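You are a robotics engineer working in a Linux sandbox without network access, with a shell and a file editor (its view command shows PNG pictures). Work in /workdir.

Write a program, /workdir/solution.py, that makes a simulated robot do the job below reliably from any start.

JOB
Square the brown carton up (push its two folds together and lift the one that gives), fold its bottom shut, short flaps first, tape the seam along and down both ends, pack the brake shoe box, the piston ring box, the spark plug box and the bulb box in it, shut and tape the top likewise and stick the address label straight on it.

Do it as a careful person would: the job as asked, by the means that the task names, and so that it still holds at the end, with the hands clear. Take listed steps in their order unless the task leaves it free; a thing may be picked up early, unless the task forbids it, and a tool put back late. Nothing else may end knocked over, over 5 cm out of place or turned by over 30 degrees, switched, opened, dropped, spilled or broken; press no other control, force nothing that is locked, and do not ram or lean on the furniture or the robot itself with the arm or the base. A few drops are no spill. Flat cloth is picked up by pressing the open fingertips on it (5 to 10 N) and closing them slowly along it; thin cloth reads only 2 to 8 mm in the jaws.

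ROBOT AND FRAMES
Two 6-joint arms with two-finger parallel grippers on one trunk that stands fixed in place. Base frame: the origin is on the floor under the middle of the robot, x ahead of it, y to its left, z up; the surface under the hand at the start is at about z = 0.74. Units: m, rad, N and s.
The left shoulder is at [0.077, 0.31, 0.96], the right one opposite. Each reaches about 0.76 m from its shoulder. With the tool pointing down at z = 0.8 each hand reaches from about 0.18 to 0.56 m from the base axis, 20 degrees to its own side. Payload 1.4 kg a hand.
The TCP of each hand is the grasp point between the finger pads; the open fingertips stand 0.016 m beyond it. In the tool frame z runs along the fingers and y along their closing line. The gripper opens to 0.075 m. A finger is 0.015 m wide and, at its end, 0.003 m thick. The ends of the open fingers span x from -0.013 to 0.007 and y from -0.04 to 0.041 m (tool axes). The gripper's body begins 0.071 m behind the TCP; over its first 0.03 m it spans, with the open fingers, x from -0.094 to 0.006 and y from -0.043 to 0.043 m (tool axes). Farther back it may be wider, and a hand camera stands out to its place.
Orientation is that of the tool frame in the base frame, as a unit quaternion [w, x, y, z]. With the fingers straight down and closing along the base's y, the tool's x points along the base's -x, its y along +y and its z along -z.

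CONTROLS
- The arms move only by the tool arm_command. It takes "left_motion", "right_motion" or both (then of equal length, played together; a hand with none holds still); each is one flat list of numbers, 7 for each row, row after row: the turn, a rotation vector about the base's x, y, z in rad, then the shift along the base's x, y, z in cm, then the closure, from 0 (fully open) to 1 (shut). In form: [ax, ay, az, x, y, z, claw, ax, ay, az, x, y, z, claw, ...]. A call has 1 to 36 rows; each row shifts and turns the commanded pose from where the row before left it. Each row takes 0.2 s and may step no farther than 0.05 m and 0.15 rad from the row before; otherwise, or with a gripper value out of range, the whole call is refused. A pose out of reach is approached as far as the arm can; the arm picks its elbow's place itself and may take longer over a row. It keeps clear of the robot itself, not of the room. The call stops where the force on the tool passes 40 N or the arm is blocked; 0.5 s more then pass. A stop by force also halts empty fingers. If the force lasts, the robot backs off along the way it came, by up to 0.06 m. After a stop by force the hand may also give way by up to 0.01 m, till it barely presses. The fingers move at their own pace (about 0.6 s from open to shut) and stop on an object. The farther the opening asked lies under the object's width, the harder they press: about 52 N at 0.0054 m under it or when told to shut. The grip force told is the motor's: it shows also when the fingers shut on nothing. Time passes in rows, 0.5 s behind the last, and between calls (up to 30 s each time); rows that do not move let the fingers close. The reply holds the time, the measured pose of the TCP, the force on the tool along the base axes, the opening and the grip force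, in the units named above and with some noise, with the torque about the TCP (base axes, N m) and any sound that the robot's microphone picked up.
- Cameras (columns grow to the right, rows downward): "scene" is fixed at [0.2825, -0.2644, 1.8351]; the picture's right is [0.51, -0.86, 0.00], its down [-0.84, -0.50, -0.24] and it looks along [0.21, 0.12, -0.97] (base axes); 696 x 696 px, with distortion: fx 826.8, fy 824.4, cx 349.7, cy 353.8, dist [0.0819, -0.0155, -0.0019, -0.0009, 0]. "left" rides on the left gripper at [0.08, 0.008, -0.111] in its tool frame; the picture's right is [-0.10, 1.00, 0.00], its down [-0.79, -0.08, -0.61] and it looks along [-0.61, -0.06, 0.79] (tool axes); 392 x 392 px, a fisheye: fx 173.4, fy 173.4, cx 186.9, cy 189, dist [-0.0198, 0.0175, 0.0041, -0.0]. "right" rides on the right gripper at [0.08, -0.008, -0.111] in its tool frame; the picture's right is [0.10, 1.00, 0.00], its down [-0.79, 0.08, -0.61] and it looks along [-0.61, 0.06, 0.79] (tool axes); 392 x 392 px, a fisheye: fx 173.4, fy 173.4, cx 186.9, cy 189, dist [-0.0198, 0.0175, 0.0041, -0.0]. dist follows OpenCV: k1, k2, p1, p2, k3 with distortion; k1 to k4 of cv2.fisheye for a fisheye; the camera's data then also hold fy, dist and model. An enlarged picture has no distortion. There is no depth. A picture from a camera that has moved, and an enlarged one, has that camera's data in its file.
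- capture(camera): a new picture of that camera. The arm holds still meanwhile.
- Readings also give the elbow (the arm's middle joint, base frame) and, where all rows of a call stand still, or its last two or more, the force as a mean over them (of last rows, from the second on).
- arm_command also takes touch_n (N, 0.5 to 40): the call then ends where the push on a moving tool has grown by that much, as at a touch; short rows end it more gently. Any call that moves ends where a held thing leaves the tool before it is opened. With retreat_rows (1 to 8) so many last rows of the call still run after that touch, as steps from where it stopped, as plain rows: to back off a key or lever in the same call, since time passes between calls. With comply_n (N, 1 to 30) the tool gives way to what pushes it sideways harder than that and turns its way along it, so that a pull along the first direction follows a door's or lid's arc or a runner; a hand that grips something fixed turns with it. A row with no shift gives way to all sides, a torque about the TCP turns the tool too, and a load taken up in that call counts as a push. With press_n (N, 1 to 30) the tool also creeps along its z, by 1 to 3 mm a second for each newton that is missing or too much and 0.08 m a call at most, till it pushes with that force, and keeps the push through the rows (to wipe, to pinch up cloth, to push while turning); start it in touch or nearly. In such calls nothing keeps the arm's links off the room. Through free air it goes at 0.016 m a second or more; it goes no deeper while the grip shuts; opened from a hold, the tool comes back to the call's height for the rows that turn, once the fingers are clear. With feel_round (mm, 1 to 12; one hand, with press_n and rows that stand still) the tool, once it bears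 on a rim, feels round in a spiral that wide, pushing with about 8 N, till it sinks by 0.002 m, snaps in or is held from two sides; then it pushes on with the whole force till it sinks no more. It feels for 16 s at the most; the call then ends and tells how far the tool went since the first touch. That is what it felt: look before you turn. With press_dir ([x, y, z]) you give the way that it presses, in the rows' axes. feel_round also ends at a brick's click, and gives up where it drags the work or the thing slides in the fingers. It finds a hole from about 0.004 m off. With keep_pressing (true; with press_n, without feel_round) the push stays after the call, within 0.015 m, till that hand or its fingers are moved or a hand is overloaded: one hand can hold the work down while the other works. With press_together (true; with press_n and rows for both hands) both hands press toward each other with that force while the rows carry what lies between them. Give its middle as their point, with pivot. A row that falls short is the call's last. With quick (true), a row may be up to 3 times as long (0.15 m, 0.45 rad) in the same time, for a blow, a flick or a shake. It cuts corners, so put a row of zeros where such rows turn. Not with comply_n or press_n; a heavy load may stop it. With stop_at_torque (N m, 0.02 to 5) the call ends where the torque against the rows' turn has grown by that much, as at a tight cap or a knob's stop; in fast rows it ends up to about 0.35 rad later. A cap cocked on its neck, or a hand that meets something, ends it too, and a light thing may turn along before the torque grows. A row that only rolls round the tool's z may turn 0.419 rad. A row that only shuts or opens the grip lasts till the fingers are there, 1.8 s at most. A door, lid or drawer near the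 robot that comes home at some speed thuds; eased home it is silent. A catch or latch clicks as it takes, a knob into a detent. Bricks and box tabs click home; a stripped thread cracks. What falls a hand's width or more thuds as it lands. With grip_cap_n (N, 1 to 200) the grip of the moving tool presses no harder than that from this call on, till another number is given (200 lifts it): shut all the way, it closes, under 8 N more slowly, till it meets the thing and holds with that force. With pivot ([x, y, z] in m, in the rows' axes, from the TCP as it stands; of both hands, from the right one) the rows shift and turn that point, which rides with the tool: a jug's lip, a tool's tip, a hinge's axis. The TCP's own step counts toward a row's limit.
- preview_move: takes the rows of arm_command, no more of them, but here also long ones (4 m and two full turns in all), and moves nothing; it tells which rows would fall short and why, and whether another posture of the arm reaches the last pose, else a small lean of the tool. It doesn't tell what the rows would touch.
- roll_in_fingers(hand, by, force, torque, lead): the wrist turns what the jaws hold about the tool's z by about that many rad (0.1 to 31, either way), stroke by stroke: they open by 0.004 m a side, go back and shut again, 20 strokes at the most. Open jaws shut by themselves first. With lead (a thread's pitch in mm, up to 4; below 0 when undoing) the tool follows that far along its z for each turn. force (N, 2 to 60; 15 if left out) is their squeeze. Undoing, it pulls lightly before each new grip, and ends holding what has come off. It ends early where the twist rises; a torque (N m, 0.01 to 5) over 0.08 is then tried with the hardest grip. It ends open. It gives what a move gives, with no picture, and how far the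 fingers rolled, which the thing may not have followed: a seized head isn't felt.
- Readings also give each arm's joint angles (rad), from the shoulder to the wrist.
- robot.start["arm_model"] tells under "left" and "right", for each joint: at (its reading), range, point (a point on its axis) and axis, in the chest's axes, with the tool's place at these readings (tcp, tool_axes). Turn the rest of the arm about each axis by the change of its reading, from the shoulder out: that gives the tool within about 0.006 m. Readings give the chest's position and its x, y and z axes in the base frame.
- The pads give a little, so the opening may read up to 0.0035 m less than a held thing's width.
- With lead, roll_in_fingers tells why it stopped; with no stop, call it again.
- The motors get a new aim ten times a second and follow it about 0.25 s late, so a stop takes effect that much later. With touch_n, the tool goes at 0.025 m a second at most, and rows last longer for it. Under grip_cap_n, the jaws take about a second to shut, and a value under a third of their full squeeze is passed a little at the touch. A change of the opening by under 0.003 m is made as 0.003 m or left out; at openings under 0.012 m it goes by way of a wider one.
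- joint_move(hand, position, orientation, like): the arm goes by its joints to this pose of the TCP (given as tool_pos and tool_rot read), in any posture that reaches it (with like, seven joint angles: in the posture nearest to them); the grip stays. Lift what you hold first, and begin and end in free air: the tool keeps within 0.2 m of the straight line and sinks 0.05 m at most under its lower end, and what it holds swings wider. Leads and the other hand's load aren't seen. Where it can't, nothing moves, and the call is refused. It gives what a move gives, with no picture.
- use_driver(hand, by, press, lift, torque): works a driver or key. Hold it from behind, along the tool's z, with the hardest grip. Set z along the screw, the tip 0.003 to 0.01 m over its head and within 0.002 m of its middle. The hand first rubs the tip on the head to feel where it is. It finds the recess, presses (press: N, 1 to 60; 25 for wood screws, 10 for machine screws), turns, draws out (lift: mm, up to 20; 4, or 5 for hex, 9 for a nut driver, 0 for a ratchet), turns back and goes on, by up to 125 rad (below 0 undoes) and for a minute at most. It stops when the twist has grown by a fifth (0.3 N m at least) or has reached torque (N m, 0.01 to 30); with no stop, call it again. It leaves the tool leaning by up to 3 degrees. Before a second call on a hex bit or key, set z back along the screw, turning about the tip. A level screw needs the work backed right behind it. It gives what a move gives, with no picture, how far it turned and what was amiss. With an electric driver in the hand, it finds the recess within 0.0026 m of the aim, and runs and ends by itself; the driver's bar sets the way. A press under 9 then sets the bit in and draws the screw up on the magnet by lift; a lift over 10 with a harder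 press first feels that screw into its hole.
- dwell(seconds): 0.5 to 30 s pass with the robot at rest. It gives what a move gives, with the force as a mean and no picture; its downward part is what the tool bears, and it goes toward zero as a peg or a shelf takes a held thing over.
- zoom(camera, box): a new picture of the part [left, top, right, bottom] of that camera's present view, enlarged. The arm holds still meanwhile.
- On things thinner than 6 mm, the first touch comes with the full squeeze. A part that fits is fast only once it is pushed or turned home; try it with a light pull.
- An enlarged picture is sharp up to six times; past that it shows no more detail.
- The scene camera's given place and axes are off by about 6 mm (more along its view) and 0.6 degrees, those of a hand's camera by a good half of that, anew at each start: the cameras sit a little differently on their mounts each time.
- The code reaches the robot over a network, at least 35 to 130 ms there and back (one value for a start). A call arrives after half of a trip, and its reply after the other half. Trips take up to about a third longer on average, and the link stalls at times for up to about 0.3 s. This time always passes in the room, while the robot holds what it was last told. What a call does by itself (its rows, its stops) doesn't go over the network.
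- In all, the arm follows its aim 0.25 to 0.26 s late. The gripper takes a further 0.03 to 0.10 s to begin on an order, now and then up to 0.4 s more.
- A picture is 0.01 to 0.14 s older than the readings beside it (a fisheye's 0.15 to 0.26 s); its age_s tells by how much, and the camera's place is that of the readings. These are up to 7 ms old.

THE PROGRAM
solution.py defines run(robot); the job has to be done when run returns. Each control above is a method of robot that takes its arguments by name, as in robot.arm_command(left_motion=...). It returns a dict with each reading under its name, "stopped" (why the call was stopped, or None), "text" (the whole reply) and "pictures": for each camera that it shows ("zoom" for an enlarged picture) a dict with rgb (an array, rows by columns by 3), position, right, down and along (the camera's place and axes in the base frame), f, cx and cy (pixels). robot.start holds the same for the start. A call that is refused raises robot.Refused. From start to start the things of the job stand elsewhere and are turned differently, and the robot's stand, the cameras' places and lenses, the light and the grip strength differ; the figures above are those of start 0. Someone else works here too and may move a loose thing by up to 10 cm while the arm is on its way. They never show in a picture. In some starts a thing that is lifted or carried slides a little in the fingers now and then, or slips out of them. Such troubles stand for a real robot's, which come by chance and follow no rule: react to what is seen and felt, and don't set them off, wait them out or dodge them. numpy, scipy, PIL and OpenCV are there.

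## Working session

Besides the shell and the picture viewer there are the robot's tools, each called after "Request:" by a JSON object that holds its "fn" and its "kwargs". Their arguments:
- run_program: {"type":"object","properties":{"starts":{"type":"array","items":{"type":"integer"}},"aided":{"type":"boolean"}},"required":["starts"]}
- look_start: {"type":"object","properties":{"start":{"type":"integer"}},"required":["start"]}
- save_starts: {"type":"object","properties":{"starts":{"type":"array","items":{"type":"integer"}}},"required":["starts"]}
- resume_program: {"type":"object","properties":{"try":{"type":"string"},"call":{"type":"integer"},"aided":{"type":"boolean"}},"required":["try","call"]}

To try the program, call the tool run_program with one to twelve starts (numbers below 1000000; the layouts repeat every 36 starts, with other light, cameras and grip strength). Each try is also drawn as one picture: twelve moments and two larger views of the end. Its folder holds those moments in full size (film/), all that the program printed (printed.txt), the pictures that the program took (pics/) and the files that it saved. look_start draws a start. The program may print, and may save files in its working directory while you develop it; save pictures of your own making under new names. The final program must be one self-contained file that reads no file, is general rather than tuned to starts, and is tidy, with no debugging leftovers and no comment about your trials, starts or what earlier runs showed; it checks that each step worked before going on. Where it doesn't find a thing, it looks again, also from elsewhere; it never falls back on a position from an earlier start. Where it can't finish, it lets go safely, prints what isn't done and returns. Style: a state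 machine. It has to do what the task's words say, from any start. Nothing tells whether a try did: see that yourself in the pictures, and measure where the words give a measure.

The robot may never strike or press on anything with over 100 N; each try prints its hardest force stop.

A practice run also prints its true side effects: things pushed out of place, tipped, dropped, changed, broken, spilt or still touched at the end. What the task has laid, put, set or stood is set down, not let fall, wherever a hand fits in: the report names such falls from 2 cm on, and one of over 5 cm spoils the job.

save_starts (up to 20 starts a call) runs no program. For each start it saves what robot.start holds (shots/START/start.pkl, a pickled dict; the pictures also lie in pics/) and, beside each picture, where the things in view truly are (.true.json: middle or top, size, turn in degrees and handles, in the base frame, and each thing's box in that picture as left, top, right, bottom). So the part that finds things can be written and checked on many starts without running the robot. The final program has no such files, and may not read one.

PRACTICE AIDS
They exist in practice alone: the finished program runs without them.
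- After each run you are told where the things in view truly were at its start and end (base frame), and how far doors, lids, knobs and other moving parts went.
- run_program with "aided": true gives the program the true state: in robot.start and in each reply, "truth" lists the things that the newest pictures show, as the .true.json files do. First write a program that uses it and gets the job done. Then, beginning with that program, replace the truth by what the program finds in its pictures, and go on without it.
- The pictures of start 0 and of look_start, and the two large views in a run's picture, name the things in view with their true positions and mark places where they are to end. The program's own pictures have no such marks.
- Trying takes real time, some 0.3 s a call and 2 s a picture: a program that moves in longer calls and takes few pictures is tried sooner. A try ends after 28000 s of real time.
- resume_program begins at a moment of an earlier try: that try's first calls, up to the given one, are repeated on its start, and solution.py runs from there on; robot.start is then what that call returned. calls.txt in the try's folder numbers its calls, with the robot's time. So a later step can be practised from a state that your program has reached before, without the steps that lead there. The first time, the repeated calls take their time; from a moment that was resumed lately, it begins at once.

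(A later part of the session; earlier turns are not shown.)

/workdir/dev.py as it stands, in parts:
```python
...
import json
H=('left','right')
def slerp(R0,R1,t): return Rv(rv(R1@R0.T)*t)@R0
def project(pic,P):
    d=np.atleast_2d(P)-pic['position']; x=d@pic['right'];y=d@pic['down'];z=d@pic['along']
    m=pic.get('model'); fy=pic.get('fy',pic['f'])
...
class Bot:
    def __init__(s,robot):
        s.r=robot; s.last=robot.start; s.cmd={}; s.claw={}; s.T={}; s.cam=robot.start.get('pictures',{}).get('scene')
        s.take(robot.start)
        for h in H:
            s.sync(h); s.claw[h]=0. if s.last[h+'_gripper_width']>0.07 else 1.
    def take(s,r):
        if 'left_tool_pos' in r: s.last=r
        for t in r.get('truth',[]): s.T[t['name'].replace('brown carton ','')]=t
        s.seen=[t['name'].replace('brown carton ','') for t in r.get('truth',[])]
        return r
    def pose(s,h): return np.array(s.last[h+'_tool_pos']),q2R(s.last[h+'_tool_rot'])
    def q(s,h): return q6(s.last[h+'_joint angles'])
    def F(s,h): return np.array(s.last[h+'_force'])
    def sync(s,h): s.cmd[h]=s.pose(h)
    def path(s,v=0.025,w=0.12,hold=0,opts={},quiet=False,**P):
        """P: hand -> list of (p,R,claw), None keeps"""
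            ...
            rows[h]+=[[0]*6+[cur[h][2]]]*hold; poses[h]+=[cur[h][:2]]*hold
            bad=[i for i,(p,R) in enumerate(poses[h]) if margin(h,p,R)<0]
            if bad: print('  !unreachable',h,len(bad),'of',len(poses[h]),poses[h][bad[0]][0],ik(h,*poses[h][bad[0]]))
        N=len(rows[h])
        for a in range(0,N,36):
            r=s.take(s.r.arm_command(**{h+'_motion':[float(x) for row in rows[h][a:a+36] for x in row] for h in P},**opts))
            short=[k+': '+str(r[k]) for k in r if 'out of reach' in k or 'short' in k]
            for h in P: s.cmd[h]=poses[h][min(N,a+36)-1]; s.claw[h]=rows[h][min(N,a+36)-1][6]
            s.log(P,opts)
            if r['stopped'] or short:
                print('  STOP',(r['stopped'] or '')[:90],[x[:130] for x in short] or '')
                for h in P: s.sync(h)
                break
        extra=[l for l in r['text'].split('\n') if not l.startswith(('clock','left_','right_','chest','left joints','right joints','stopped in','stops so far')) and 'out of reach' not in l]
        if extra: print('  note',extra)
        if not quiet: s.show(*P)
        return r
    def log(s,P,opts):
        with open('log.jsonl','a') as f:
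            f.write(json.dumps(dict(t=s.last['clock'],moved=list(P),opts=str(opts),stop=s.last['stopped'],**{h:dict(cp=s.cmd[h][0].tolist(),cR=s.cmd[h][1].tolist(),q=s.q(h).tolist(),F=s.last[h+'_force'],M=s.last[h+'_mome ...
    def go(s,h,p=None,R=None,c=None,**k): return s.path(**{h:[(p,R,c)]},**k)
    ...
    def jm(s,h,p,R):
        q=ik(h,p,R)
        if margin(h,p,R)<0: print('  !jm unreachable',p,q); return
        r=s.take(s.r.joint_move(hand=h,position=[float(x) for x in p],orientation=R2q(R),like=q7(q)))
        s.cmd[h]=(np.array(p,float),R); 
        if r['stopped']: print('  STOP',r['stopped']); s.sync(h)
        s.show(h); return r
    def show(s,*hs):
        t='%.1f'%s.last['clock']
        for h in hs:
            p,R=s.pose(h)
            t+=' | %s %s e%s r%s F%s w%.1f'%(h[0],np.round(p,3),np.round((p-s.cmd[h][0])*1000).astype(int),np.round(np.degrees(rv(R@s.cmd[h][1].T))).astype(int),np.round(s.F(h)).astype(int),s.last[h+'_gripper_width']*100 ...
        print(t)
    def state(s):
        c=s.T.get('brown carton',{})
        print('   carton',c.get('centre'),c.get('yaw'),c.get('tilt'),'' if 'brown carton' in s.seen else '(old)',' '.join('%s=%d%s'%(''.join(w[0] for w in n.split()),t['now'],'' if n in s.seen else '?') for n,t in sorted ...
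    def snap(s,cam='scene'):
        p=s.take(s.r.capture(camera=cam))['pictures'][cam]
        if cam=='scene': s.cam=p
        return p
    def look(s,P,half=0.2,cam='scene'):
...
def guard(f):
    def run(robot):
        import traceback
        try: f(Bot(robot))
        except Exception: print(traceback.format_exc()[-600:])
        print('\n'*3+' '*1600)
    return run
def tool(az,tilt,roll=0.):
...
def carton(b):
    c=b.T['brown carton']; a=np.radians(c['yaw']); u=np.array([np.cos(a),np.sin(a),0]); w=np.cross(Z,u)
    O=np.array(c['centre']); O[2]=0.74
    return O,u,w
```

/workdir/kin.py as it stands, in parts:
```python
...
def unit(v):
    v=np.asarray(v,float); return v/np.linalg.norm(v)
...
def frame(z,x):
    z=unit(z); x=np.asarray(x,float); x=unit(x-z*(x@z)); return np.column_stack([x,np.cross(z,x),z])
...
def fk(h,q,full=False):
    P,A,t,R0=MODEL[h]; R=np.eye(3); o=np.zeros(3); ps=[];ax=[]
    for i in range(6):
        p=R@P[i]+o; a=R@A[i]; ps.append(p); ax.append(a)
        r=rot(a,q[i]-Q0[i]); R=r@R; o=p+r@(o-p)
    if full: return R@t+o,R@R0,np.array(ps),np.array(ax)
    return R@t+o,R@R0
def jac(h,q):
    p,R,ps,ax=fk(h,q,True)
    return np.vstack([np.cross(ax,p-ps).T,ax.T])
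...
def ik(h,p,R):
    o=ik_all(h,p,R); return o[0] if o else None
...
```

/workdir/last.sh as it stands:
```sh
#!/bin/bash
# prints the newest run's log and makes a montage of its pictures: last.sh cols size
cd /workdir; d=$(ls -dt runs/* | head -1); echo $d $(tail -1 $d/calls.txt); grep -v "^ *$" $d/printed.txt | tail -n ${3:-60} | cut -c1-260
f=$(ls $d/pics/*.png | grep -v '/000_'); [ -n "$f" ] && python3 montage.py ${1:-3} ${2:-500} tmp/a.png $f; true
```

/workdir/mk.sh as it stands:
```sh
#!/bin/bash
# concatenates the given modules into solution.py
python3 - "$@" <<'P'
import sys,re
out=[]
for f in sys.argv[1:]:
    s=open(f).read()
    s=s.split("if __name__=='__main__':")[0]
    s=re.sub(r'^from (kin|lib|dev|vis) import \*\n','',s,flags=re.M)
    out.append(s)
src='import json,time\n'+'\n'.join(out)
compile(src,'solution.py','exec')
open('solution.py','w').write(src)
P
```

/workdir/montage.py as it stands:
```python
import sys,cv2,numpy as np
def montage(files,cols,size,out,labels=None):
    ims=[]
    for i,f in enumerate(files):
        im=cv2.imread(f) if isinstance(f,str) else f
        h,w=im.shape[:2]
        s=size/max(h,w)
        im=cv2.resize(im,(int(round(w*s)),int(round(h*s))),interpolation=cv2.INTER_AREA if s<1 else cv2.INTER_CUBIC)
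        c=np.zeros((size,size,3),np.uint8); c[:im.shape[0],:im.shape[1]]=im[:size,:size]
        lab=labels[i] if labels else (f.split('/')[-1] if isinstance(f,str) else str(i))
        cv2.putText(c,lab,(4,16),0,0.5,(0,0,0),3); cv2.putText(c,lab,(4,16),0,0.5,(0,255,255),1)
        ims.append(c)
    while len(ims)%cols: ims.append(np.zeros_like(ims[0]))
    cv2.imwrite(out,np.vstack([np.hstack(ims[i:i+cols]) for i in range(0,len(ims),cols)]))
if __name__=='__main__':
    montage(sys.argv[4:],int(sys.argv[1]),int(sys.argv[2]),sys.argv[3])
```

```bash
cd /workdir; ./last.sh 5 340
```

```text
runs/009_start20 19 16.9 s capture
2.3 | l [ 0.433 -0.002  0.871] e[-10  11  -2] r[4 2 0] F[0 0 1] w0.0
3.7 | r [ 0.432 -0.486  0.873] e[-14  -5  -2] r[-2  2  1] F[-4  2 -1] w0.0
5.5 | l [ 0.446 -0.015  0.783] e[ 3 -2 10] r[ 0 -1  0] F[0 0 2] w0.0 | r [ 0.445 -0.488  0.785] e[ 0 -7  9] r[-1  0  0] F[ 0 -1  1] w0.0
  settled [('l', array([ 1, -1,  1])), ('r', array([ 0,  1, -2]))]
9.1 | l [ 0.442 -0.013  0.753] e[ 2 -3 16] r[ 0 -1 -1] F[-1  1  4] w0.0 | r [ 0.446 -0.482  0.76 ] e[ 1 -8 18] r[-2  0  0] F[-5  0  6] w0.0
10.3 | l [ 0.445 -0.024  0.753] e[ 4 11 16] r[0 0 0] F[-5  7  7] w0.0 | r [ 0.446 -0.479  0.759] e[  1 -30  17] r[-3 -2 -2] F[ -3 -10  10] w0.0
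   carton [0.45, -0.165, 0.742] -90.0 0  bbf=0 btf=0 bw=178 fbf=0 ftf=0 lbf=0 ltf=0 lw=2
11.5 | l [ 0.447 -0.034  0.753] e[ 7 11 16] r[ 0 -1  0] F[-5  8  7] w0.0 | r [ 0.448 -0.476  0.759] e[  3 -37  17] r[-4 -2 -2] F[ -2 -10   9] w0.0
   carton [0.45, -0.165, 0.742] -90.0 0  bbf=0 btf=0 bw=178 fbf=0 ftf=0 lbf=0 ltf=0 lw=2
12.5 | l [ 0.448 -0.043  0.753] e[ 8 12 16] r[ 0 -1  1] F[-5  8  8] w0.0 | r [ 0.451 -0.47   0.758] e[  6 -41  16] r[-5 -2 -3] F[ -4 -11  10] w0.0
   carton [0.45, -0.17, 0.742] -90.0 0  bbf=0 btf=0 bw=178 fbf=0 ftf=0 lbf=0 ltf=0 lw=2
13.5 | l [ 0.449 -0.046  0.753] e[ 9 20 16] r[1 0 1] F[-6 10  9] w0.0 | r [ 0.454 -0.467  0.758] e[  9 -48  16] r[-6 -3 -3] F[ -4 -12   9] w0.0
   carton [0.451, -0.172, 0.742] -90.0 0  bbf=0 btf=0 bw=178 fbf=0 ftf=0 lbf=0 ltf=0 lw=2
14.5 | l [ 0.449 -0.046  0.754] e[ 8 29 16] r[2 0 1] F[-8 13 11] w0.0 | r [ 0.454 -0.466  0.757] e[  9 -57  15] r[-7 -3 -4] F[ -4 -13   8] w0.0
   carton [0.451, -0.172, 0.742] -90.0 0  bbf=0 btf=0 bw=178 fbf=0 ftf=0 lbf=0 ltf=0 lw=2
15.5 | l [ 0.449 -0.047  0.754] e[ 8 38 17] r[4 1 1] F[-8 16 13] w0.0 | r [ 0.458 -0.465  0.756] e[ 13 -66  14] r[-9 -4 -5] F[ -5 -14  10] w0.0
   carton [0.452, -0.172, 0.742] -89.0 0  bbf=0 btf=0 bw=178 fbf=0 ftf=0 lbf=0 ltf=0 lw=2
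16.5 | l [ 0.449 -0.048  0.754] e[ 8 47 17] r[6 2 2] F[-8 18 15] w0.0 | r [ 0.464 -0.463  0.755] e[ 19 -74  13] r[-11  -5  -5] F[ -4 -15   8] w0.0
   carton [0.455, -0.172, 0.742] -88.0 0  bbf=0 btf=0 bw=178 fbf=0 ftf=0 lbf=0 ltf=0 lw=2
```

View /workdir/tmp/a.png

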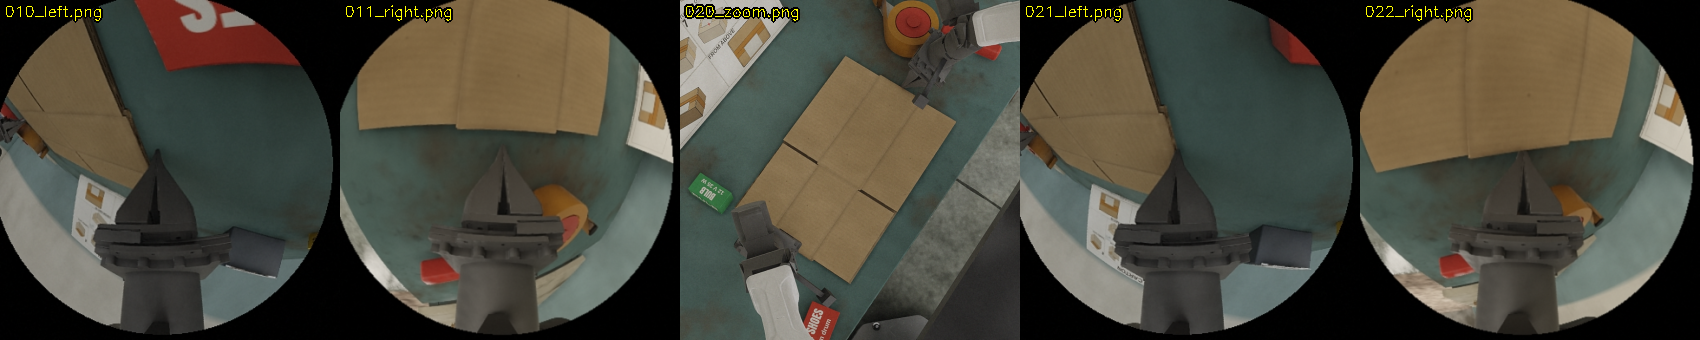

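```bash
cd /workdir; cat runs/009_start20/calls.txt | tr '\n' ';'; python3 - <<'E'
s=open('dev.py').read()
s=s.replace("    def take(s,r):","""        import glob,os
        if s.last['clock']>0:
            for f in sorted(glob.glob('/workdir/runs/*/log.jsonl'))[::-1][:60]:
                es=[e for e in map(json.loads,open(f)) if np.allclose(e['left']['q']+e['right']['q'],list(s.q('left'))+list(s.q('right')),atol=0.0025) and abs(e['t']-s.last['clock'])<0.3]
                if es:
                    for h in H: s.cmd[h]=(np.array(es[-1][h]['cp']),np.array(es[-1][h]['cR'])); s.claw[h]=es[-1][h].get('c',s.claw[h])
                    s.T={**es[-1].get('T',{}),**s.T}; s.mem=es[-1].get('mem',{})
                    break
            else: print('no log for resume',os.getcwd(),os.path.exists('/workdir/runs'))
    def take(s,r):""")
s=s.replace("s.T={}; s.cam","s.T={}; s.mem={}; s.cam")
s=s.replace("dict(t=s.last['clock'],","dict(t=s.last['clock'],T=s.T,mem=s.mem,").replace("dict(cp=s.cmd","dict(c=s.claw[h],cp=s.cmd")
s=s.replace("""            s.log(P,opts)
            if r['stopped'] or short:""","""            if not (r['stopped'] or short): s.log(P,opts)
            else:""").replace("                for h in P: s.sync(h)\n","                for h in P: s.sync(h)\n                s.log(P,opts)\n")
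s=s.replace("        s.show(h); return r","        s.log([h],{}); s.show(h); return r")
s=s.replace("""        try: f(Bot(robot))
        except Exception: print(traceback.format_exc()[-600:])
        print('\\n'*3+' '*1600)""","""        try: f(Bot(robot))
        except Exception: print(traceback.format_exc()[-600:])""")
s=s.replace("H=('left','right')","""H=('left','right')
def print(*a):
    with open('out.txt','a') as f: f.write(' '.join(map(str,a))+'\\n')""")
open('dev.py','w').write(s)
E
sed -i 's/printed.txt/out.txt/' last.sh
cat > exp.py <<'E'
from dev import *
@guard
def run(b):
    O,u,w=carton(b); b.show(*H)
    p0=b.cmd['right'][0]
    for th in (5,10,15,20,30,40,50,60,70,80,90):
        t=np.radians(th)
        b.go('right',p0+0.168*((np.cos(t)-1)*u+np.sin(t)*Z)+0.012*Z,v=0.01,quiet=True); b.show(*H); b.state()
        if th in (20,50,90): b.look(O+0.08*u,0.35);b.snap('right')
E
./mk.sh kin.py dev.py exp.py
```

```text
1 1.2 s arm_command;2 2.3 s joint_move;3 3.7 s joint_move;4 5.5 s arm_command;5 6.6 s arm_command;6 7.6 s arm_command;7 9.1 s arm_command;8 10.3 s arm_command;9 10.4 s capture;10 10.5 s capture;11 11.5 s arm_command;12 12.5 s arm_command;13 13.5 s arm_command;14 14.5 s arm_command;15 15.5 s arm_command;16 16.5 s arm_command;17 16.6 s zoom;18 16.8 s capture;19 16.9 s capture;
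```

Request:
{"fn": "resume_program", "kwargs": {"try": "009_start20", "call": 14, "aided": true}}

```text
start 20: the program ran to its end; ended at 31 s after 18 calls; force stops 0; side effects: none; picture: runs/010_start20/film.png
truly, at the start (base frame, m): brown carton middle [0.45, -0.165, 0.742], turned -90.0 degrees; brake shoe box middle [0.313, 0.063, 0.758], turned -77.0 degrees; brown carton inside top [0.405, -0.165, 0.828], turned -90.0 degrees; piston ring box middle [0.407, 0.212, 0.75], turned 168.0 degrees; spark plug box middle [0.509, 0.239, 0.752], turned 155.0 degrees; bulb box middle [0.638, -0.043, 0.759], turned 2.0 degrees; address label middle [0.635, 0.15, 0.815], turned -90.0 degrees; brown carton front bottom flap middle [0.356, -0.165, 0.742], turned to 0.0 degrees (shut 90.0, open 0.0); brown carton left bottom flap middle [0.36, -0.13, 0.749], turned to 0.0 degrees (shut 90.0, open 0.0); brown carton left wall middle [0.45, -0.13, 0.749], turned to 2.0 degrees (shut 90.0, open 0.0); brown carton back bottom flap middle [0.356, -0.335, 0.752], turned to 0.0 degrees (shut 90.0, open 0.0); brown carton back wall middle [0.45, -0.335, 0.752], turned to 178.0 degrees (shut 90.0, open 0.0); brown carton left top flap middle [0.54, -0.13, 0.749], turned to 0.0 degrees (shut 90.0, open 0.0); brown carton front top flap middle [0.544, -0.165, 0.742], turned to 0.0 degrees (shut 90.0, open 0.0); brown carton back top flap middle [0.544, -0.335, 0.752], turned to 0.0 degrees (shut 90.0, open 0.0); label feeder middle [0.661, 0.15, 0.777], turned -90.0 degrees
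truly, at the end (base frame, m): brown carton middle [0.483, -0.183, 0.742], turned -80.0 degrees; brake shoe box middle [0.313, 0.063, 0.758], turned -77.0 degrees; brown carton inside top [0.44, -0.191, 0.829], turned -80.0 degrees; piston ring box middle [0.407, 0.212, 0.75], turned 168.0 degrees; spark plug box middle [0.509, 0.239, 0.752], turned 155.0 degrees; bulb box middle [0.643, -0.042, 0.759], turned 5.0 degrees; address label middle [0.635, 0.15, 0.815], turned -90.0 degrees; brown carton left wall middle [0.477, -0.149, 0.751], turned to 3.9 degrees (shut 90.0, open 0.0); brown carton left bottom flap middle [0.389, -0.164, 0.751], turned to 0.1 degrees (shut 90.0, open 0.0); brown carton left top flap middle [0.566, -0.133, 0.751], turned to 0.1 degrees (shut 90.0, open 0.0); brown carton front bottom flap middle [0.391, -0.2, 0.742], turned to 0.0 degrees (shut 90.0, open 0.0); brown carton front top flap middle [0.576, -0.167, 0.742], turned to 0.0 degrees (shut 90.0, open 0.0); brown carton back bottom flap middle [0.42, -0.367, 0.757], turned to 0.6 degrees (shut 90.0, open 0.0); brown carton back wall middle [0.513, -0.35, 0.757], turned to 176.1 degrees (shut 90.0, open 0.0); brown carton back top flap middle [0.605, -0.334, 0.757], turned to 0.4 degrees (shut 90.0, open 0.0); label feeder middle [0.661, 0.15, 0.777], turned -90.0 degrees
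truly, parts that move: brown carton front bottom flap turns from 90 (shut) to 0 (open) degrees: 0 at the start, 0 to 0 on the way, 0 at the end; brown carton left bottom flap turns from 90 (shut) to 0 (open) degrees: 0 at the start, 0 to 0.1 on the way, 0.1 at the end; brown carton left wall turns from 90 (shut) to 0 (open) degrees: 2 at the start, 2 to 7.1 on the way, 3.9 at the end; brown carton back bottom flap turns from 90 (shut) to 0 (open) degrees: 0 at the start, 0 to 0.9 on the way, 0.6 at the end; brown carton back wall turns from 90 (shut) to 0 (open) degrees: 178 at the start, 172.9 to 178 on the way, 176.1 at the end; brown carton left top flap turns from 90 (shut) to 0 (open) degrees: 0 at the start, 0 to 0.1 on the way, 0.1 at the end; brown carton front top flap turns from 90 (shut) to 0 (open) degrees: 0 at the start, 0 to 0.1 on the way, 0 at the end; brown carton back top flap turns from 90 (shut) to 0 (open) degrees: 0 at the start, 0 to 0.4 on the way, 0.4 at the end
```

```bash
cd /workdir; ./last.sh 6 300
```

```text
runs/010_start20 32 31.4 s capture
14.5 | l [ 0.449 -0.046  0.754] e[ 8 29 16] r[2 0 1] F[-7 14 11] w0.0 | r [ 0.454 -0.466  0.757] e[  9 -57  15] r[-7 -3 -4] F[ -5 -14   9] w0.0
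15.7 | l [ 0.448 -0.046  0.754] e[ 8 29 17] r[3 0 1] F[-7 14 11] w0.0 | r [ 0.459 -0.464  0.758] e[ 14 -56 -11] r[-10  -3  -3] F[  4 -13  -2] w0.0
   carton [0.453, -0.171, 0.742] -89.0 0  bbf=0 btf=0 bw=178 fbf=0 ftf=0 lbf=0 ltf=0 lw=2
16.7 | l [ 0.448 -0.046  0.754] e[ 8 29 17] r[3 0 1] F[-6 14 11] w0.0 | r [ 0.465 -0.463  0.775] e[ 20 -57  -8] r[-10  -5  -3] F[  3 -12  -2] w0.0
   carton [0.455, -0.171, 0.747] -88.0 2  bbf=0 btf=0 bw=178 fbf=0 ftf=0 lbf=0 ltf=0 lw=2
17.7 | l [ 0.448 -0.046  0.754] e[ 8 29 17] r[3 0 1] F[-7 13 11] w0.0 | r [ 0.467 -0.462  0.791] e[ 22 -59  -6] r[-11  -5  -3] F[  3 -12  -1] w0.0
   carton [0.456, -0.171, 0.752] -88.0 5  bbf=0 btf=0 bw=178 fbf=0 ftf=0 lbf=0 ltf=0 lw=2
18.7 | l [ 0.448 -0.046  0.754] e[ 8 29 16] r[3 0 1] F[-7 13 11] w0.0 | r [ 0.469 -0.46   0.807] e[ 24 -61  -4] r[-11  -6  -4] F[  4 -12   0] w0.0
   carton [0.456, -0.171, 0.757] -87.0 7  bbf=0 btf=0 bw=178 fbf=0 ftf=0 lbf=0 ltf=0 lw=2
20.2 | l [ 0.449 -0.046  0.754] e[ 8 29 16] r[3 0 2] F[-7 13 11] w0.0 | r [ 0.474 -0.453  0.839] e[ 29 -67   1] r[-12  -7  -4] F[  3 -14   0] w0.0
   carton [0.458, -0.169, 0.766] -87.0 12  bbf=0 btf=0 bw=178 fbf=0 ftf=0 lbf=0 ltf=0 lw=2
21.4 | l [ 0.449 -0.046  0.754] e[ 8 29 16] r[3 0 2] F[-6 13 11] w0.0 | r [ 0.482 -0.444  0.868] e[ 37 -74   7] r[-13  -9  -5] F[  3 -15   2] w0.0
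   carton [0.46, -0.167, 0.775] -85.0 16  bbf=0 btf=0 bw=178 fbf=0 ftf=0 lbf=0 ltf=0 lw=2
22.6 | l [ 0.449 -0.046  0.754] e[ 8 29 16] r[3 1 2] F[-6 13 11] w0.0 | r [ 0.491 -0.432  0.898] e[ 46 -83  16] r[-14 -12  -7] F[  4 -15   4] w0.0
   carton [0.464, -0.164, 0.784] -84.0 21  bbf=0 btf=0 bw=178 fbf=0 ftf=0 lbf=0 ltf=0 lw=2
24.1 | l [ 0.449 -0.046  0.754] e[ 8 29 16] r[3 1 2] F[-7 13 11] w0.0 | r [ 0.5   -0.416  0.928] e[ 55 -91  28] r[-15 -14  -9] F[  5 -18   8] w0.0
   carton [0.467, -0.16, 0.793] -82.0 25  bbf=0 btf=0 bw=177 fbf=0 ftf=0 lbf=0 ltf=0 lw=2
25.3 | l [ 0.449 -0.046  0.754] e[ 8 29 16] r[3 1 2] F[-6 14 11] w0.0 | r [ 0.514 -0.397  0.957] e[ 69 -98  45] r[-16 -18 -11] F[  4 -19  10] w0.0
   carton [0.472, -0.155, 0.803] -79.0 31  bbf=0 btf=0 bw=177 fbf=0 ftf=0 lbf=0 ltf=0 lw=2
  STOP stopped in row 3 (right hand): the arm was blocked; the commanded pose is now the measured 
27.0 | l [ 0.45  -0.045  0.754] e[10 30 17] r[3 1 3] F[0 2 3] w0.0 | r [ 0.537 -0.374  0.993] e[0 0 0] r[0 0 0] F[1 0 1] w0.0
   carton [0.478, -0.148, 0.814] -74.0 37  bbf=0 btf=0 bw=177 fbf=0 ftf=0 lbf=0 ltf=0 lw=2
31.2 | l [ 0.45  -0.044  0.755] e[10 31 17] r[3 1 3] F[0 2 3] w0.0 | r [ 0.451 -0.24   0.923] e[6 0 1] r[-1 -2  0] F[ 0  1 -4] w0.0
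   carton [0.483, -0.182, 0.745] -80.0 2  bbf=0 btf=0 bw=172 fbf=0 ftf=0 lbf=0 ltf=0 lw=7
```

View /workdir/tmp/a.png

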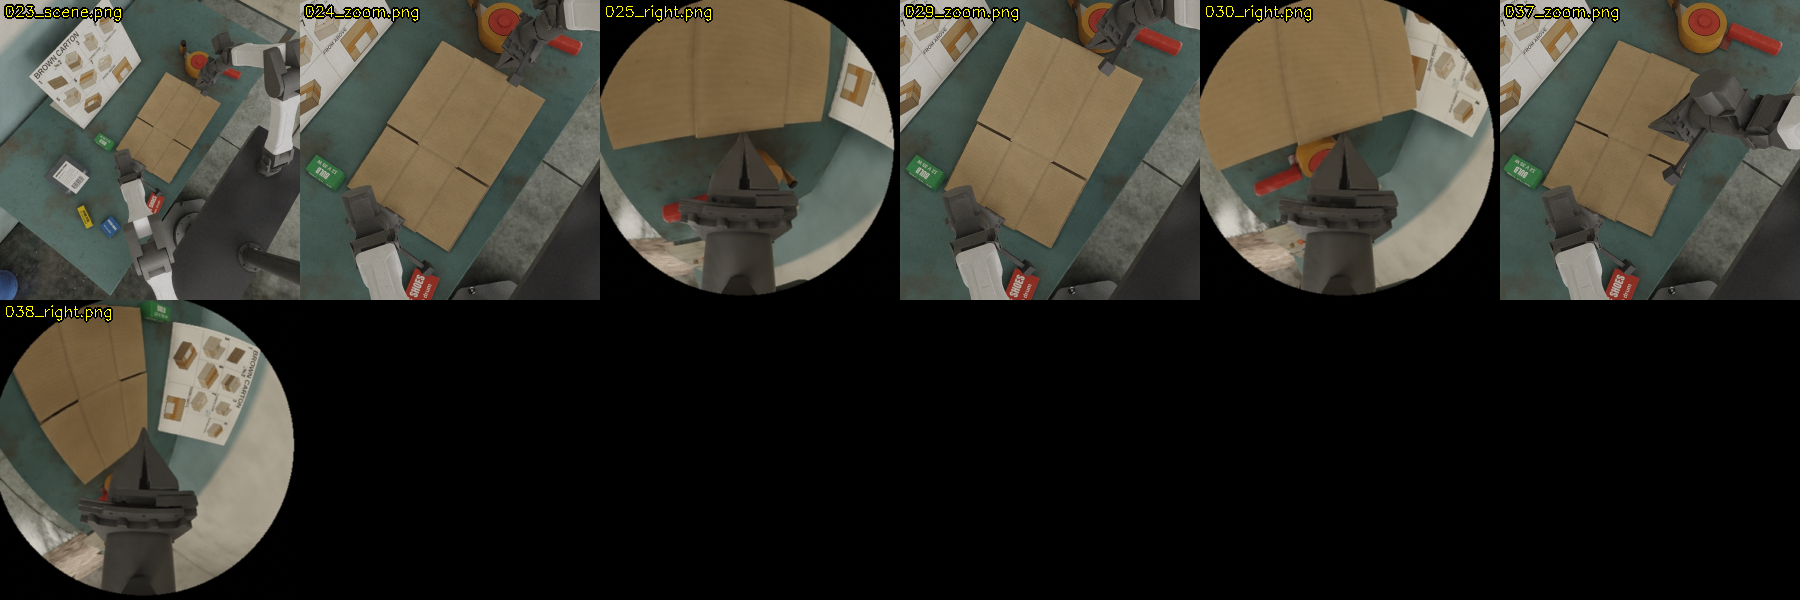

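```bash
cd /workdir; cat > exp.py <<'E'
from dev import *
@guard
def run(b):
    O,u,w=carton(b); b.show(*H)
    b.go('right',b.cmd['right'][0]+0.05*Z-0.008*w,v=0.01); b.state()
    for f in (18,22,26,30,30):
        r=b.path(left=[(None,)],right=[(None,)],hold=6,opts=dict(press_n=f,press_together=True)); b.state()
        if b.T['left wall']['now']>10: break
    b.look(O+0.08*u,0.35);b.snap('right')
E
./mk.sh kin.py dev.py exp.py
```

```text
(no output)
```

Request:
{"fn": "resume_program", "kwargs": {"try": "009_start20", "call": 14, "aided": true}}

```text
start 20: the program ran to its end; ended at 23 s after 7 calls; force stops 0; side effects: spares carton left is still touched; spares carton back is still touched; picture: runs/011_start20/film.png
truly, at the start (base frame, m): brown carton middle [0.45, -0.165, 0.742], turned -90.0 degrees; brake shoe box middle [0.313, 0.063, 0.758], turned -77.0 degrees; brown carton inside top [0.405, -0.165, 0.828], turned -90.0 degrees; piston ring box middle [0.407, 0.212, 0.75], turned 168.0 degrees; spark plug box middle [0.509, 0.239, 0.752], turned 155.0 degrees; bulb box middle [0.638, -0.043, 0.759], turned 2.0 degrees; address label middle [0.635, 0.15, 0.815], turned -90.0 degrees; brown carton front bottom flap middle [0.356, -0.165, 0.742], turned to 0.0 degrees (shut 90.0, open 0.0); brown carton left bottom flap middle [0.36, -0.13, 0.749], turned to 0.0 degrees (shut 90.0, open 0.0); brown carton left wall middle [0.45, -0.13, 0.749], turned to 2.0 degrees (shut 90.0, open 0.0); brown carton back bottom flap middle [0.356, -0.335, 0.752], turned to 0.0 degrees (shut 90.0, open 0.0); brown carton back wall middle [0.45, -0.335, 0.752], turned to 178.0 degrees (shut 90.0, open 0.0); brown carton left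 top flap middle [0.54, -0.13, 0.749], turned to 0.0 degrees (shut 90.0, open 0.0); brown carton front top flap middle [0.544, -0.165, 0.742], turned to 0.0 degrees (shut 90.0, open 0.0); brown carton back top flap middle [0.544, -0.335, 0.752], turned to 0.0 degrees (shut 90.0, open 0.0); label feeder middle [0.661, 0.15, 0.777], turned -90.0 degrees
truly, at the end (base frame, m): brown carton middle [0.462, -0.172, 0.742], turned -85.0 degrees; brake shoe box middle [0.313, 0.063, 0.758], turned -77.0 degrees; brown carton inside top [0.417, -0.175, 0.828], turned -85.0 degrees; piston ring box middle [0.407, 0.212, 0.75], turned 168.0 degrees; spark plug box middle [0.509, 0.239, 0.752], turned 155.0 degrees; bulb box middle [0.638, -0.043, 0.759], turned 2.0 degrees; address label middle [0.635, 0.15, 0.815], turned -90.0 degrees; brown carton left wall middle [0.458, -0.134, 0.766], turned to 13.9 degrees (shut 90.0, open 0.0); brown carton left bottom flap middle [0.369, -0.141, 0.766], turned to 0.0 degrees (shut 90.0, open 0.0); brown carton left top flap middle [0.548, -0.126, 0.766], turned to 0.0 degrees (shut 90.0, open 0.0); brown carton back wall middle [0.476, -0.336, 0.786], turned to 166.2 degrees (shut 90.0, open 0.0); red tape gun middle [0.484, -0.596, 0.769], turned 10.0 degrees; brown carton back bottom flap middle [0.382, -0.344, 0.786], turned to 0.0 degrees (shut 90.0, open 0.0); brown carton front bottom flap middle [0.368, -0.18, 0.742], turned to 0.0 degrees (shut 90.0, open 0.0); brown carton front top flap middle [0.555, -0.164, 0.742], turned to 0.0 degrees (shut 90.0, open 0.0); brown carton back top flap middle [0.569, -0.328, 0.786], turned to 0.0 degrees (shut 90.0, open 0.0)
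truly, parts that move: brown carton front bottom flap turns from 90 (shut) to 0 (open) degrees: 0 at the start, 0 to 0 on the way, 0 at the end; brown carton left bottom flap turns from 90 (shut) to 0 (open) degrees: 0 at the start, 0 to 0 on the way, 0 at the end; brown carton left wall turns from 90 (shut) to 0 (open) degrees: 2 at the start, 2 to 13.9 on the way, 13.9 at the end; brown carton back bottom flap turns from 90 (shut) to 0 (open) degrees: 0 at the start, 0 to 0 on the way, 0 at the end; brown carton back wall turns from 90 (shut) to 0 (open) degrees: 178 at the start, 166.2 to 178 on the way, 166.2 at the end; brown carton left top flap turns from 90 (shut) to 0 (open) degrees: 0 at the start, 0 to 0 on the way, 0 at the end; brown carton front top flap turns from 90 (shut) to 0 (open) degrees: 0 at the start, 0 to 0 on the way, 0 at the end; brown carton back top flap turns from 90 (shut) to 0 (open) degrees: 0 at the start, 0 to 0 on the way, 0 at the end
```

```bash
cd /workdir; ./last.sh 6 300
```

```text
runs/011_start20 21 22.7 s capture
14.5 | l [ 0.449 -0.046  0.754] e[ 8 29 16] r[2 0 1] F[-7 14 11] w0.0 | r [ 0.454 -0.466  0.757] e[  9 -57  15] r[-7 -3 -4] F[ -5 -14   9] w0.0
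16.3 | r [ 0.456 -0.463  0.783] e[ 19 -54  -9] r[-10  -4  -3] F[  4 -11  -2] w0.0
   carton [0.452, -0.171, 0.749] -89.0 4  bbf=0 btf=0 bw=178 fbf=0 ftf=0 lbf=0 ltf=0 lw=2
18.3 | l [ 0.448 -0.048  0.755] e[ 8 27 17] r[6 1 2] F[-8 18 14] w0.0 | r [ 0.458 -0.461  0.782] e[ 21 -52 -10] r[-13  -5  -5] F[  2 -16  -2] w0.0
   carton [0.453, -0.171, 0.749] -89.0 3  bbf=0 btf=0 bw=178 fbf=0 ftf=0 lbf=0 ltf=0 lw=2
20.3 | l [ 0.448 -0.05   0.756] e[ 8 25 18] r[10  3  3] F[-8 21 16] w0.0 | r [ 0.469 -0.459  0.781] e[ 32 -50 -10] r[-17  -6  -7] F[  3 -18  -1] w0.0
   carton [0.457, -0.171, 0.749] -87.0 4  bbf=0 btf=0 bw=178 fbf=0 ftf=0 lbf=0 ltf=0 lw=2
22.3 | l [ 0.448 -0.053  0.756] e[ 8 22 19] r[16  4  4] F[-9 24 17] w0.0 | r [ 0.482 -0.454  0.788] e[ 45 -45  -4] r[-20  -9 -10] F[  3 -22   2] w0.0
   carton [0.461, -0.172, 0.742] -85.0 0  bbf=0 btf=0 bw=166 fbf=0 ftf=0 lbf=0 ltf=0 lw=13
```

```bash
cd /workdir; cat > stiff.py <<'E'
from kin import *
import json,glob,sys
D=[];T=[];T2=[]
for f in sys.argv[1:]:
    for l in open(f):
        e=json.loads(l)
        if e['stop'] or 'press' in e['opts']: continue
        for h in e['moved']:
            d=e[h]; qc=ik(h,np.array(d['cp']),np.array(d['cR']))
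            if qc is None or np.linalg.norm(d['F'])<8: continue
            q=np.array(d['q']); J=jac(h,q)
            D.append(q-qc);T.append(J.T@np.r_[d['F'],d['M']]); T2.append(J[:3].T@d['F'])
            print(h[0],np.round((q-qc)*1000).astype(int),np.round(T[-1],2),d['F'],d['M'])
D=np.array(D);T=np.array(T)
print('K',(D*T).sum(0)/(D*D).sum(0),[round(float(np.corrcoef(D[:,i],T[:,i])[0,1]),2) for i in range(6)])
E
python3 stiff.py runs/009*/log.jsonl runs/010*/log.jsonl | awk 'NR%2==0 || /K/'; python3 - <<'E'
from kin import *
import json
# how is the force reckoned? regress tau=K*dq against the told wrench in free air
A=[];B=[]
for l in open('runs/008_start10/log.jsonl'):
    e=json.loads(l); d=e['right']
    if e['t']>60:
        q=np.array(d['q']); dq=q-ik('right',np.array(d['cp']),np.array(d['cR'])); J=jac('right',q)
        A.append(dq);B.append(J.T@np.r_[d['F'],d['M']])
A=np.array(A);B=np.array(B)
for i in range(6):
    c,res,_,_=np.linalg.lstsq(np.c_[A,np.ones(len(A))],B[:,i],rcond=None); print(np.round(c,1),np.sqrt(res/len(A)))
E
```

```text
r [-52 -31 -37  26  13 -25] [-4.61 -4.79 -3.41 -0.79  0.51 -0.01] [-3.1, -10.5, 9.9] [-0.12, 0.02, 0.0]
r [-57 -35 -36  12  28 -21] [-4.18 -4.47 -3.31 -0.86  0.49  0.02] [-2.3, -9.7, 9.1] [-0.12, 0.03, -0.01]
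r [-60 -37 -40   2  42 -21] [-4.94 -4.91 -3.4  -0.8   0.79 -0.04] [-3.9, -10.9, 10.5] [-0.24, 0.08, -0.02]
r [-69 -35 -43 -18  50 -21] [-5.43 -4.35 -3.22 -0.89  0.98 -0.05] [-4.2, -12.0, 9.0] [-0.1, 0.03, 0.0]
r [-79 -38 -46 -23  72 -23] [-5.73 -4.2  -3.29 -1.02  1.23 -0.08] [-4.2, -12.8, 8.4] [-0.14, 0.04, 0.01]
r [-87 -41 -47 -47  97 -23] [-6.39 -4.91 -3.65 -1.1   1.31 -0.05] [-5.1, -13.9, 10.2] [-0.12, 0.0, -0.02]
r [-90 -39 -49 -77 122 -22] [-6.82 -4.45 -3.79 -1.41  1.68 -0.06] [-4.2, -15.2, 8.3] [-0.12, 0.0, 0.0]
r [ -53   17  -39 -136  112  -12] [-4.52 -1.27 -3.29 -2.15  1.58  0.  ] [2.8, -12.4, -1.5] [-0.1, -0.13, 0.04]
r [ -58   10  -41 -152  111  -11] [-4.48 -1.62 -3.64 -2.29  1.48  0.07] [3.6, -12.4, -0.1] [-0.12, -0.12, 0.02]
r [ -75    1  -54 -189  128   -8] [-5.87 -2.13 -4.21 -2.52  1.79  0.15] [3.4, -15.1, 2.5] [-0.09, -0.09, 0.0]
r [ -98  -24  -73 -234  165    3] [-7.37 -3.68 -5.94 -3.24  2.07  0.33] [4.8, -18.1, 7.5] [-0.06, -0.06, 0.03]
K [74.4074 64.0207 78.302  14.9587 13.5526  8.3265] [0.97, 0.47, 1.0, 0.93, 0.98, 0.96]
[ 14.7   1.7   3.5  -5.7   7.7 -14.7  -0.2] [0.2925]
[18.1 -1.9 19.1  6.9 -6.7  1.6  0. ] [0.3099]
[ 25.1 -38.   28.9  18.6  -9.1   3.6   0.4] [0.6571]
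[ 14.8 -34.8  12.    9.8  -5.3   1.4   0.4] [0.4147]
[-9.7 -0.3 -1.3  2.7  0.7  3.6  0.1] [0.0961]
[-4.9  0.5  0.4 -0.9  5.3  1.3 -0. ] [0.0893]
```

```bash
cd /workdir; python3 - <<'E'
s=open('dev.py').read()
s+='''
KJ=np.array([80,80,80,14,13,10.])
def ff(h,p,R,f,at=None):
    """the command that holds pose p,R while the tool pushes with f"""
    q=ik(h,p,R)
    if q is None: print('  !ff no ik',h,p); return (p,R)
    J=jac(h,q); f=np.asarray(f,float); r=0.016*R[:,2] if at is None else at
    return fk(h,q+J.T@np.r_[f,np.cross(r,f)]/KJ)
'''
open('dev.py','w').write(s)
E
cat > exp.py <<'E'
from dev import *
@guard
def run(b):
    O,u,w=carton(b); b.show(*H)
    b.take(b.r.dwell(seconds=1)); b.show(*H); b.state()
    for h in H:
        p,R=b.pose(h); f=-b.F(h); b.cmd[h]=ff(h,p,R,f)
    b.show(*H)
    A=O-0.12*u; B=O+0.12*u
    pl,RL=b.pose('left'); pr,RR=b.pose('right')
    RL=frame(-Z+0.35*w+0.6*u,-w); RR=frame(-Z-0.5*u+0.3*w,-u)
    Cf=lambda t: B+0.168*(np.cos(t)*u+np.sin(t)*Z)
    t0=np.radians(b.T['left wall']['now']); off=pr-Cf(t0); print(off)
    for th in (15,25,35,50,65,80,90):
        t=np.radians(th); d=unit(A-Cf(t)); f=8
        b.path(left=[ff('left',pl,RL,f*unit(-d*[1,1,0])*0.8-4*Z)],right=[ff('right',Cf(t)+off,RR,f*d)],v=0.012); b.state()
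    b.look(O+0.08*u,0.35);b.snap('right');b.snap('left')
E
./mk.sh kin.py dev.py exp.py
```

```text
(no output)
```

Request:
{"fn": "resume_program", "kwargs": {"try": "011_start20", "call": 18, "aided": true}}

```text
start 20: the program ran to its end; ended at 35 s after 12 calls; force stops 0; side effects: spares carton right is still touched; spares carton back is still touched; spares carton left is still touched; picture: runs/012_start20/film.png
truly, at the start (base frame, m): brown carton middle [0.45, -0.165, 0.742], turned -90.0 degrees; brake shoe box middle [0.313, 0.063, 0.758], turned -77.0 degrees; brown carton inside top [0.405, -0.165, 0.828], turned -90.0 degrees; piston ring box middle [0.407, 0.212, 0.75], turned 168.0 degrees; spark plug box middle [0.509, 0.239, 0.752], turned 155.0 degrees; bulb box middle [0.638, -0.043, 0.759], turned 2.0 degrees; address label middle [0.635, 0.15, 0.815], turned -90.0 degrees; brown carton front bottom flap middle [0.356, -0.165, 0.742], turned to 0.0 degrees (shut 90.0, open 0.0); brown carton left bottom flap middle [0.36, -0.13, 0.749], turned to 0.0 degrees (shut 90.0, open 0.0); brown carton left wall middle [0.45, -0.13, 0.749], turned to 2.0 degrees (shut 90.0, open 0.0); brown carton back bottom flap middle [0.356, -0.335, 0.752], turned to 0.0 degrees (shut 90.0, open 0.0); brown carton back wall middle [0.45, -0.335, 0.752], turned to 178.0 degrees (shut 90.0, open 0.0); brown carton left top flap middle [0.54, -0.13, 0.749], turned to 0.0 degrees (shut 90.0, open 0.0); brown carton front top flap middle [0.544, -0.165, 0.742], turned to 0.0 degrees (shut 90.0, open 0.0); brown carton back top flap middle [0.544, -0.335, 0.752], turned to 0.0 degrees (shut 90.0, open 0.0); label feeder middle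 [0.661, 0.15, 0.777], turned -90.0 degrees
truly, at the end (base frame, m): brown carton middle [0.456, -0.159, 0.802], turned -87.0 degrees; brake shoe box middle [0.313, 0.063, 0.758], turned -77.0 degrees; brown carton inside top [0.406, -0.12, 0.876], turned -87.0 degrees; piston ring box middle [0.407, 0.212, 0.75], turned 168.0 degrees; spark plug box middle [0.509, 0.239, 0.752], turned 155.0 degrees; bulb box middle [0.638, -0.043, 0.759], turned 2.0 degrees; address label middle [0.635, 0.15, 0.815], turned -90.0 degrees; brown carton right wall middle [0.46, -0.295, 0.94], turned to 40.2 degrees (shut 90.0, open 0.0); brown carton left wall middle [0.45, -0.081, 0.825], turned to 40.2 degrees (shut 90.0, open 0.0); brown carton right bottom flap middle [0.37, -0.301, 0.936], turned to -0.0 degrees (shut 90.0, open 0.0); brown carton back wall middle [0.454, -0.218, 0.964], turned to 139.8 degrees (shut 90.0, open 0.0); brown carton right top flap middle [0.55, -0.289, 0.943], turned to -0.0 degrees (shut 90.0, open 0.0); brown carton left bottom flap middle [0.36, -0.087, 0.822], turned to 0.0 degrees (shut 90.0, open 0.0); brown carton left top flap middle [0.54, -0.075, 0.829], turned to 0.0 degrees (shut 90.0, open 0.0); brown carton back bottom flap middle [0.36, -0.224, 0.96], turned to 0.0 degrees (shut 90.0, open 0.0); brown carton back top flap middle [0.548, -0.211, 0.967], turned to 0.0 degrees (shut 90.0, open 0.0)
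truly, parts that move: brown carton front bottom flap turns from 90 (shut) to 0 (open) degrees: 0 at the start, 0 to 1.1 on the way, 1.1 at the end; brown carton left bottom flap turns from 90 (shut) to 0 (open) degrees: 0 at the start, 0 to 0 on the way, 0 at the end; brown carton left wall turns from 90 (shut) to 0 (open) degrees: 2 at the start, 2 to 54 on the way, 40.2 at the end; brown carton back bottom flap turns from 90 (shut) to 0 (open) degrees: 0 at the start, 0 to 0 on the way, 0 at the end; brown carton back wall turns from 90 (shut) to 0 (open) degrees: 178 at the start, 126 to 178 on the way, 139.8 at the end; brown carton left top flap turns from 90 (shut) to 0 (open) degrees: 0 at the start, 0 to 0 on the way, 0 at the end; brown carton front top flap turns from 90 (shut) to 0 (open) degrees: 0 at the start, 0 to 0.2 on the way, 0.2 at the end; brown carton back top flap turns from 90 (shut) to 0 (open) degrees: 0 at the start, 0 to 0 on the way, 0 at the end
```

```bash
cd /workdir; ./last.sh 4 400
```

```text
runs/012_start20 30 34.5 s capture
22.3 | l [ 0.448 -0.053  0.756] e[ 8 22 19] r[16  4  4] F[-9 25 17] w0.0 | r [ 0.483 -0.454  0.788] e[ 46 -45  -4] r[-20  -9 -10] F[  2 -23   2] w0.0
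23.9 | l [ 0.448 -0.053  0.756] e[ 8 22 19] r[16  4  4] F[-8 25 17] w0.0 | r [ 0.484 -0.453  0.789] e[ 47 -44  -3] r[-20  -9 -10] F[  2 -22   2] w0.0
   carton [0.462, -0.172, 0.742] -85.0 0  bbf=0 btf=0 bw=166 fbf=0 ftf=0 lbf=0 ltf=0 lw=14
23.9 | l [ 0.448 -0.053  0.756] e[-10 108 -23] r[20  8  4] F[-8 25 17] w0.0 | r [ 0.484 -0.453  0.789] e[  51 -119   16] r[-21 -10 -12] F[  2 -22   2] w0.0
[-0.0022  0.0005  0.0082]
26.2 | l [ 0.448 -0.044  0.753] e[10 27 -4] r[6 0 2] F[ 2  8 13] w0.0 | r [ 0.493 -0.462  0.795] e[ 19 -44   3] r[-11  -5  -3] F[-4 -2  0] w0.0
   carton [0.462, -0.171, 0.743] -85.0 1  bbf=0 btf=0 bw=166 fbf=0 ftf=0 lbf=0 ltf=0 lw=13
27.4 | l [ 0.448 -0.044  0.753] e[10 27 -4] r[6 0 2] F[ 1  7 13] w0.0 | r [ 0.491 -0.46   0.805] e[ 18 -51 -13] r[-11  -5  -3] F[  5 -10   0] w0.0
   carton [0.461, -0.171, 0.746] -85.0 1  bbf=0 btf=0 bw=166 fbf=0 ftf=0 lbf=0 ltf=0 lw=13
28.6 | l [ 0.448 -0.044  0.753] e[10 27 -4] r[6 0 2] F[ 2  9 13] w0.0 | r [ 0.491 -0.453  0.835] e[ 20 -57  -7] r[-11  -6  -3] F[  5 -12   1] w0.0
   carton [0.462, -0.17, 0.755] -85.0 6  bbf=0 btf=0 bw=165 fbf=0 ftf=0 lbf=0 ltf=0 lw=14
30.1 | l [ 0.448 -0.045  0.753] e[10 27 -4] r[5 0 2] F[ 1  6 12] w0.0 | r [ 0.482 -0.397  0.871] e[ 14 -27  -1] r[-6 -3 -2] F[ 4 -4  0] w0.0
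   carton [0.461, -0.172, 0.743] -85.0 0  bbf=0 btf=0 bw=126 fbf=0 ftf=0 lbf=0 ltf=0 lw=53
31.4 | l [ 0.448 -0.045  0.753] e[10 27 -4] r[5 0 2] F[ 1  7 12] w0.0 | r [ 0.471 -0.349  0.89 ] e[  7 -13  -3] r[-2 -1 -1] F[ 5 -3 -1] w0.0
   carton [0.458, -0.171, 0.765] -86.0 10  bbf=0 btf=0 bw=126 fbf=0 ftf=0 lbf=0 ltf=0 lw=54
32.9 | l [ 0.448 -0.045  0.753] e[10 27 -4] r[5 0 2] F[ 1  7 12] w0.0 | r [ 0.462 -0.308  0.902] e[  3 -11  -2] r[-2  1 -1] F[ 6 -3  0] w0.0
   carton [0.457, -0.163, 0.793] -87.0 24  bbf=0 btf=0 bw=137 fbf=0 ftf=0 lbf=0 ltf=0 lw=42
34.1 | l [ 0.448 -0.044  0.752] e[10 27 -4] r[5 0 2] F[ 1  7 12] w0.0 | r [ 0.459 -0.291  0.91 ] e[  4 -20   5] r[-2  0 -3] F[ 4 -7  4] w0.0
   carton [0.456, -0.159, 0.802] -87.0 29  bbf=0 btf=0 bw=140 fbf=1 ftf=0 lbf=0 ltf=0 lw=39
```

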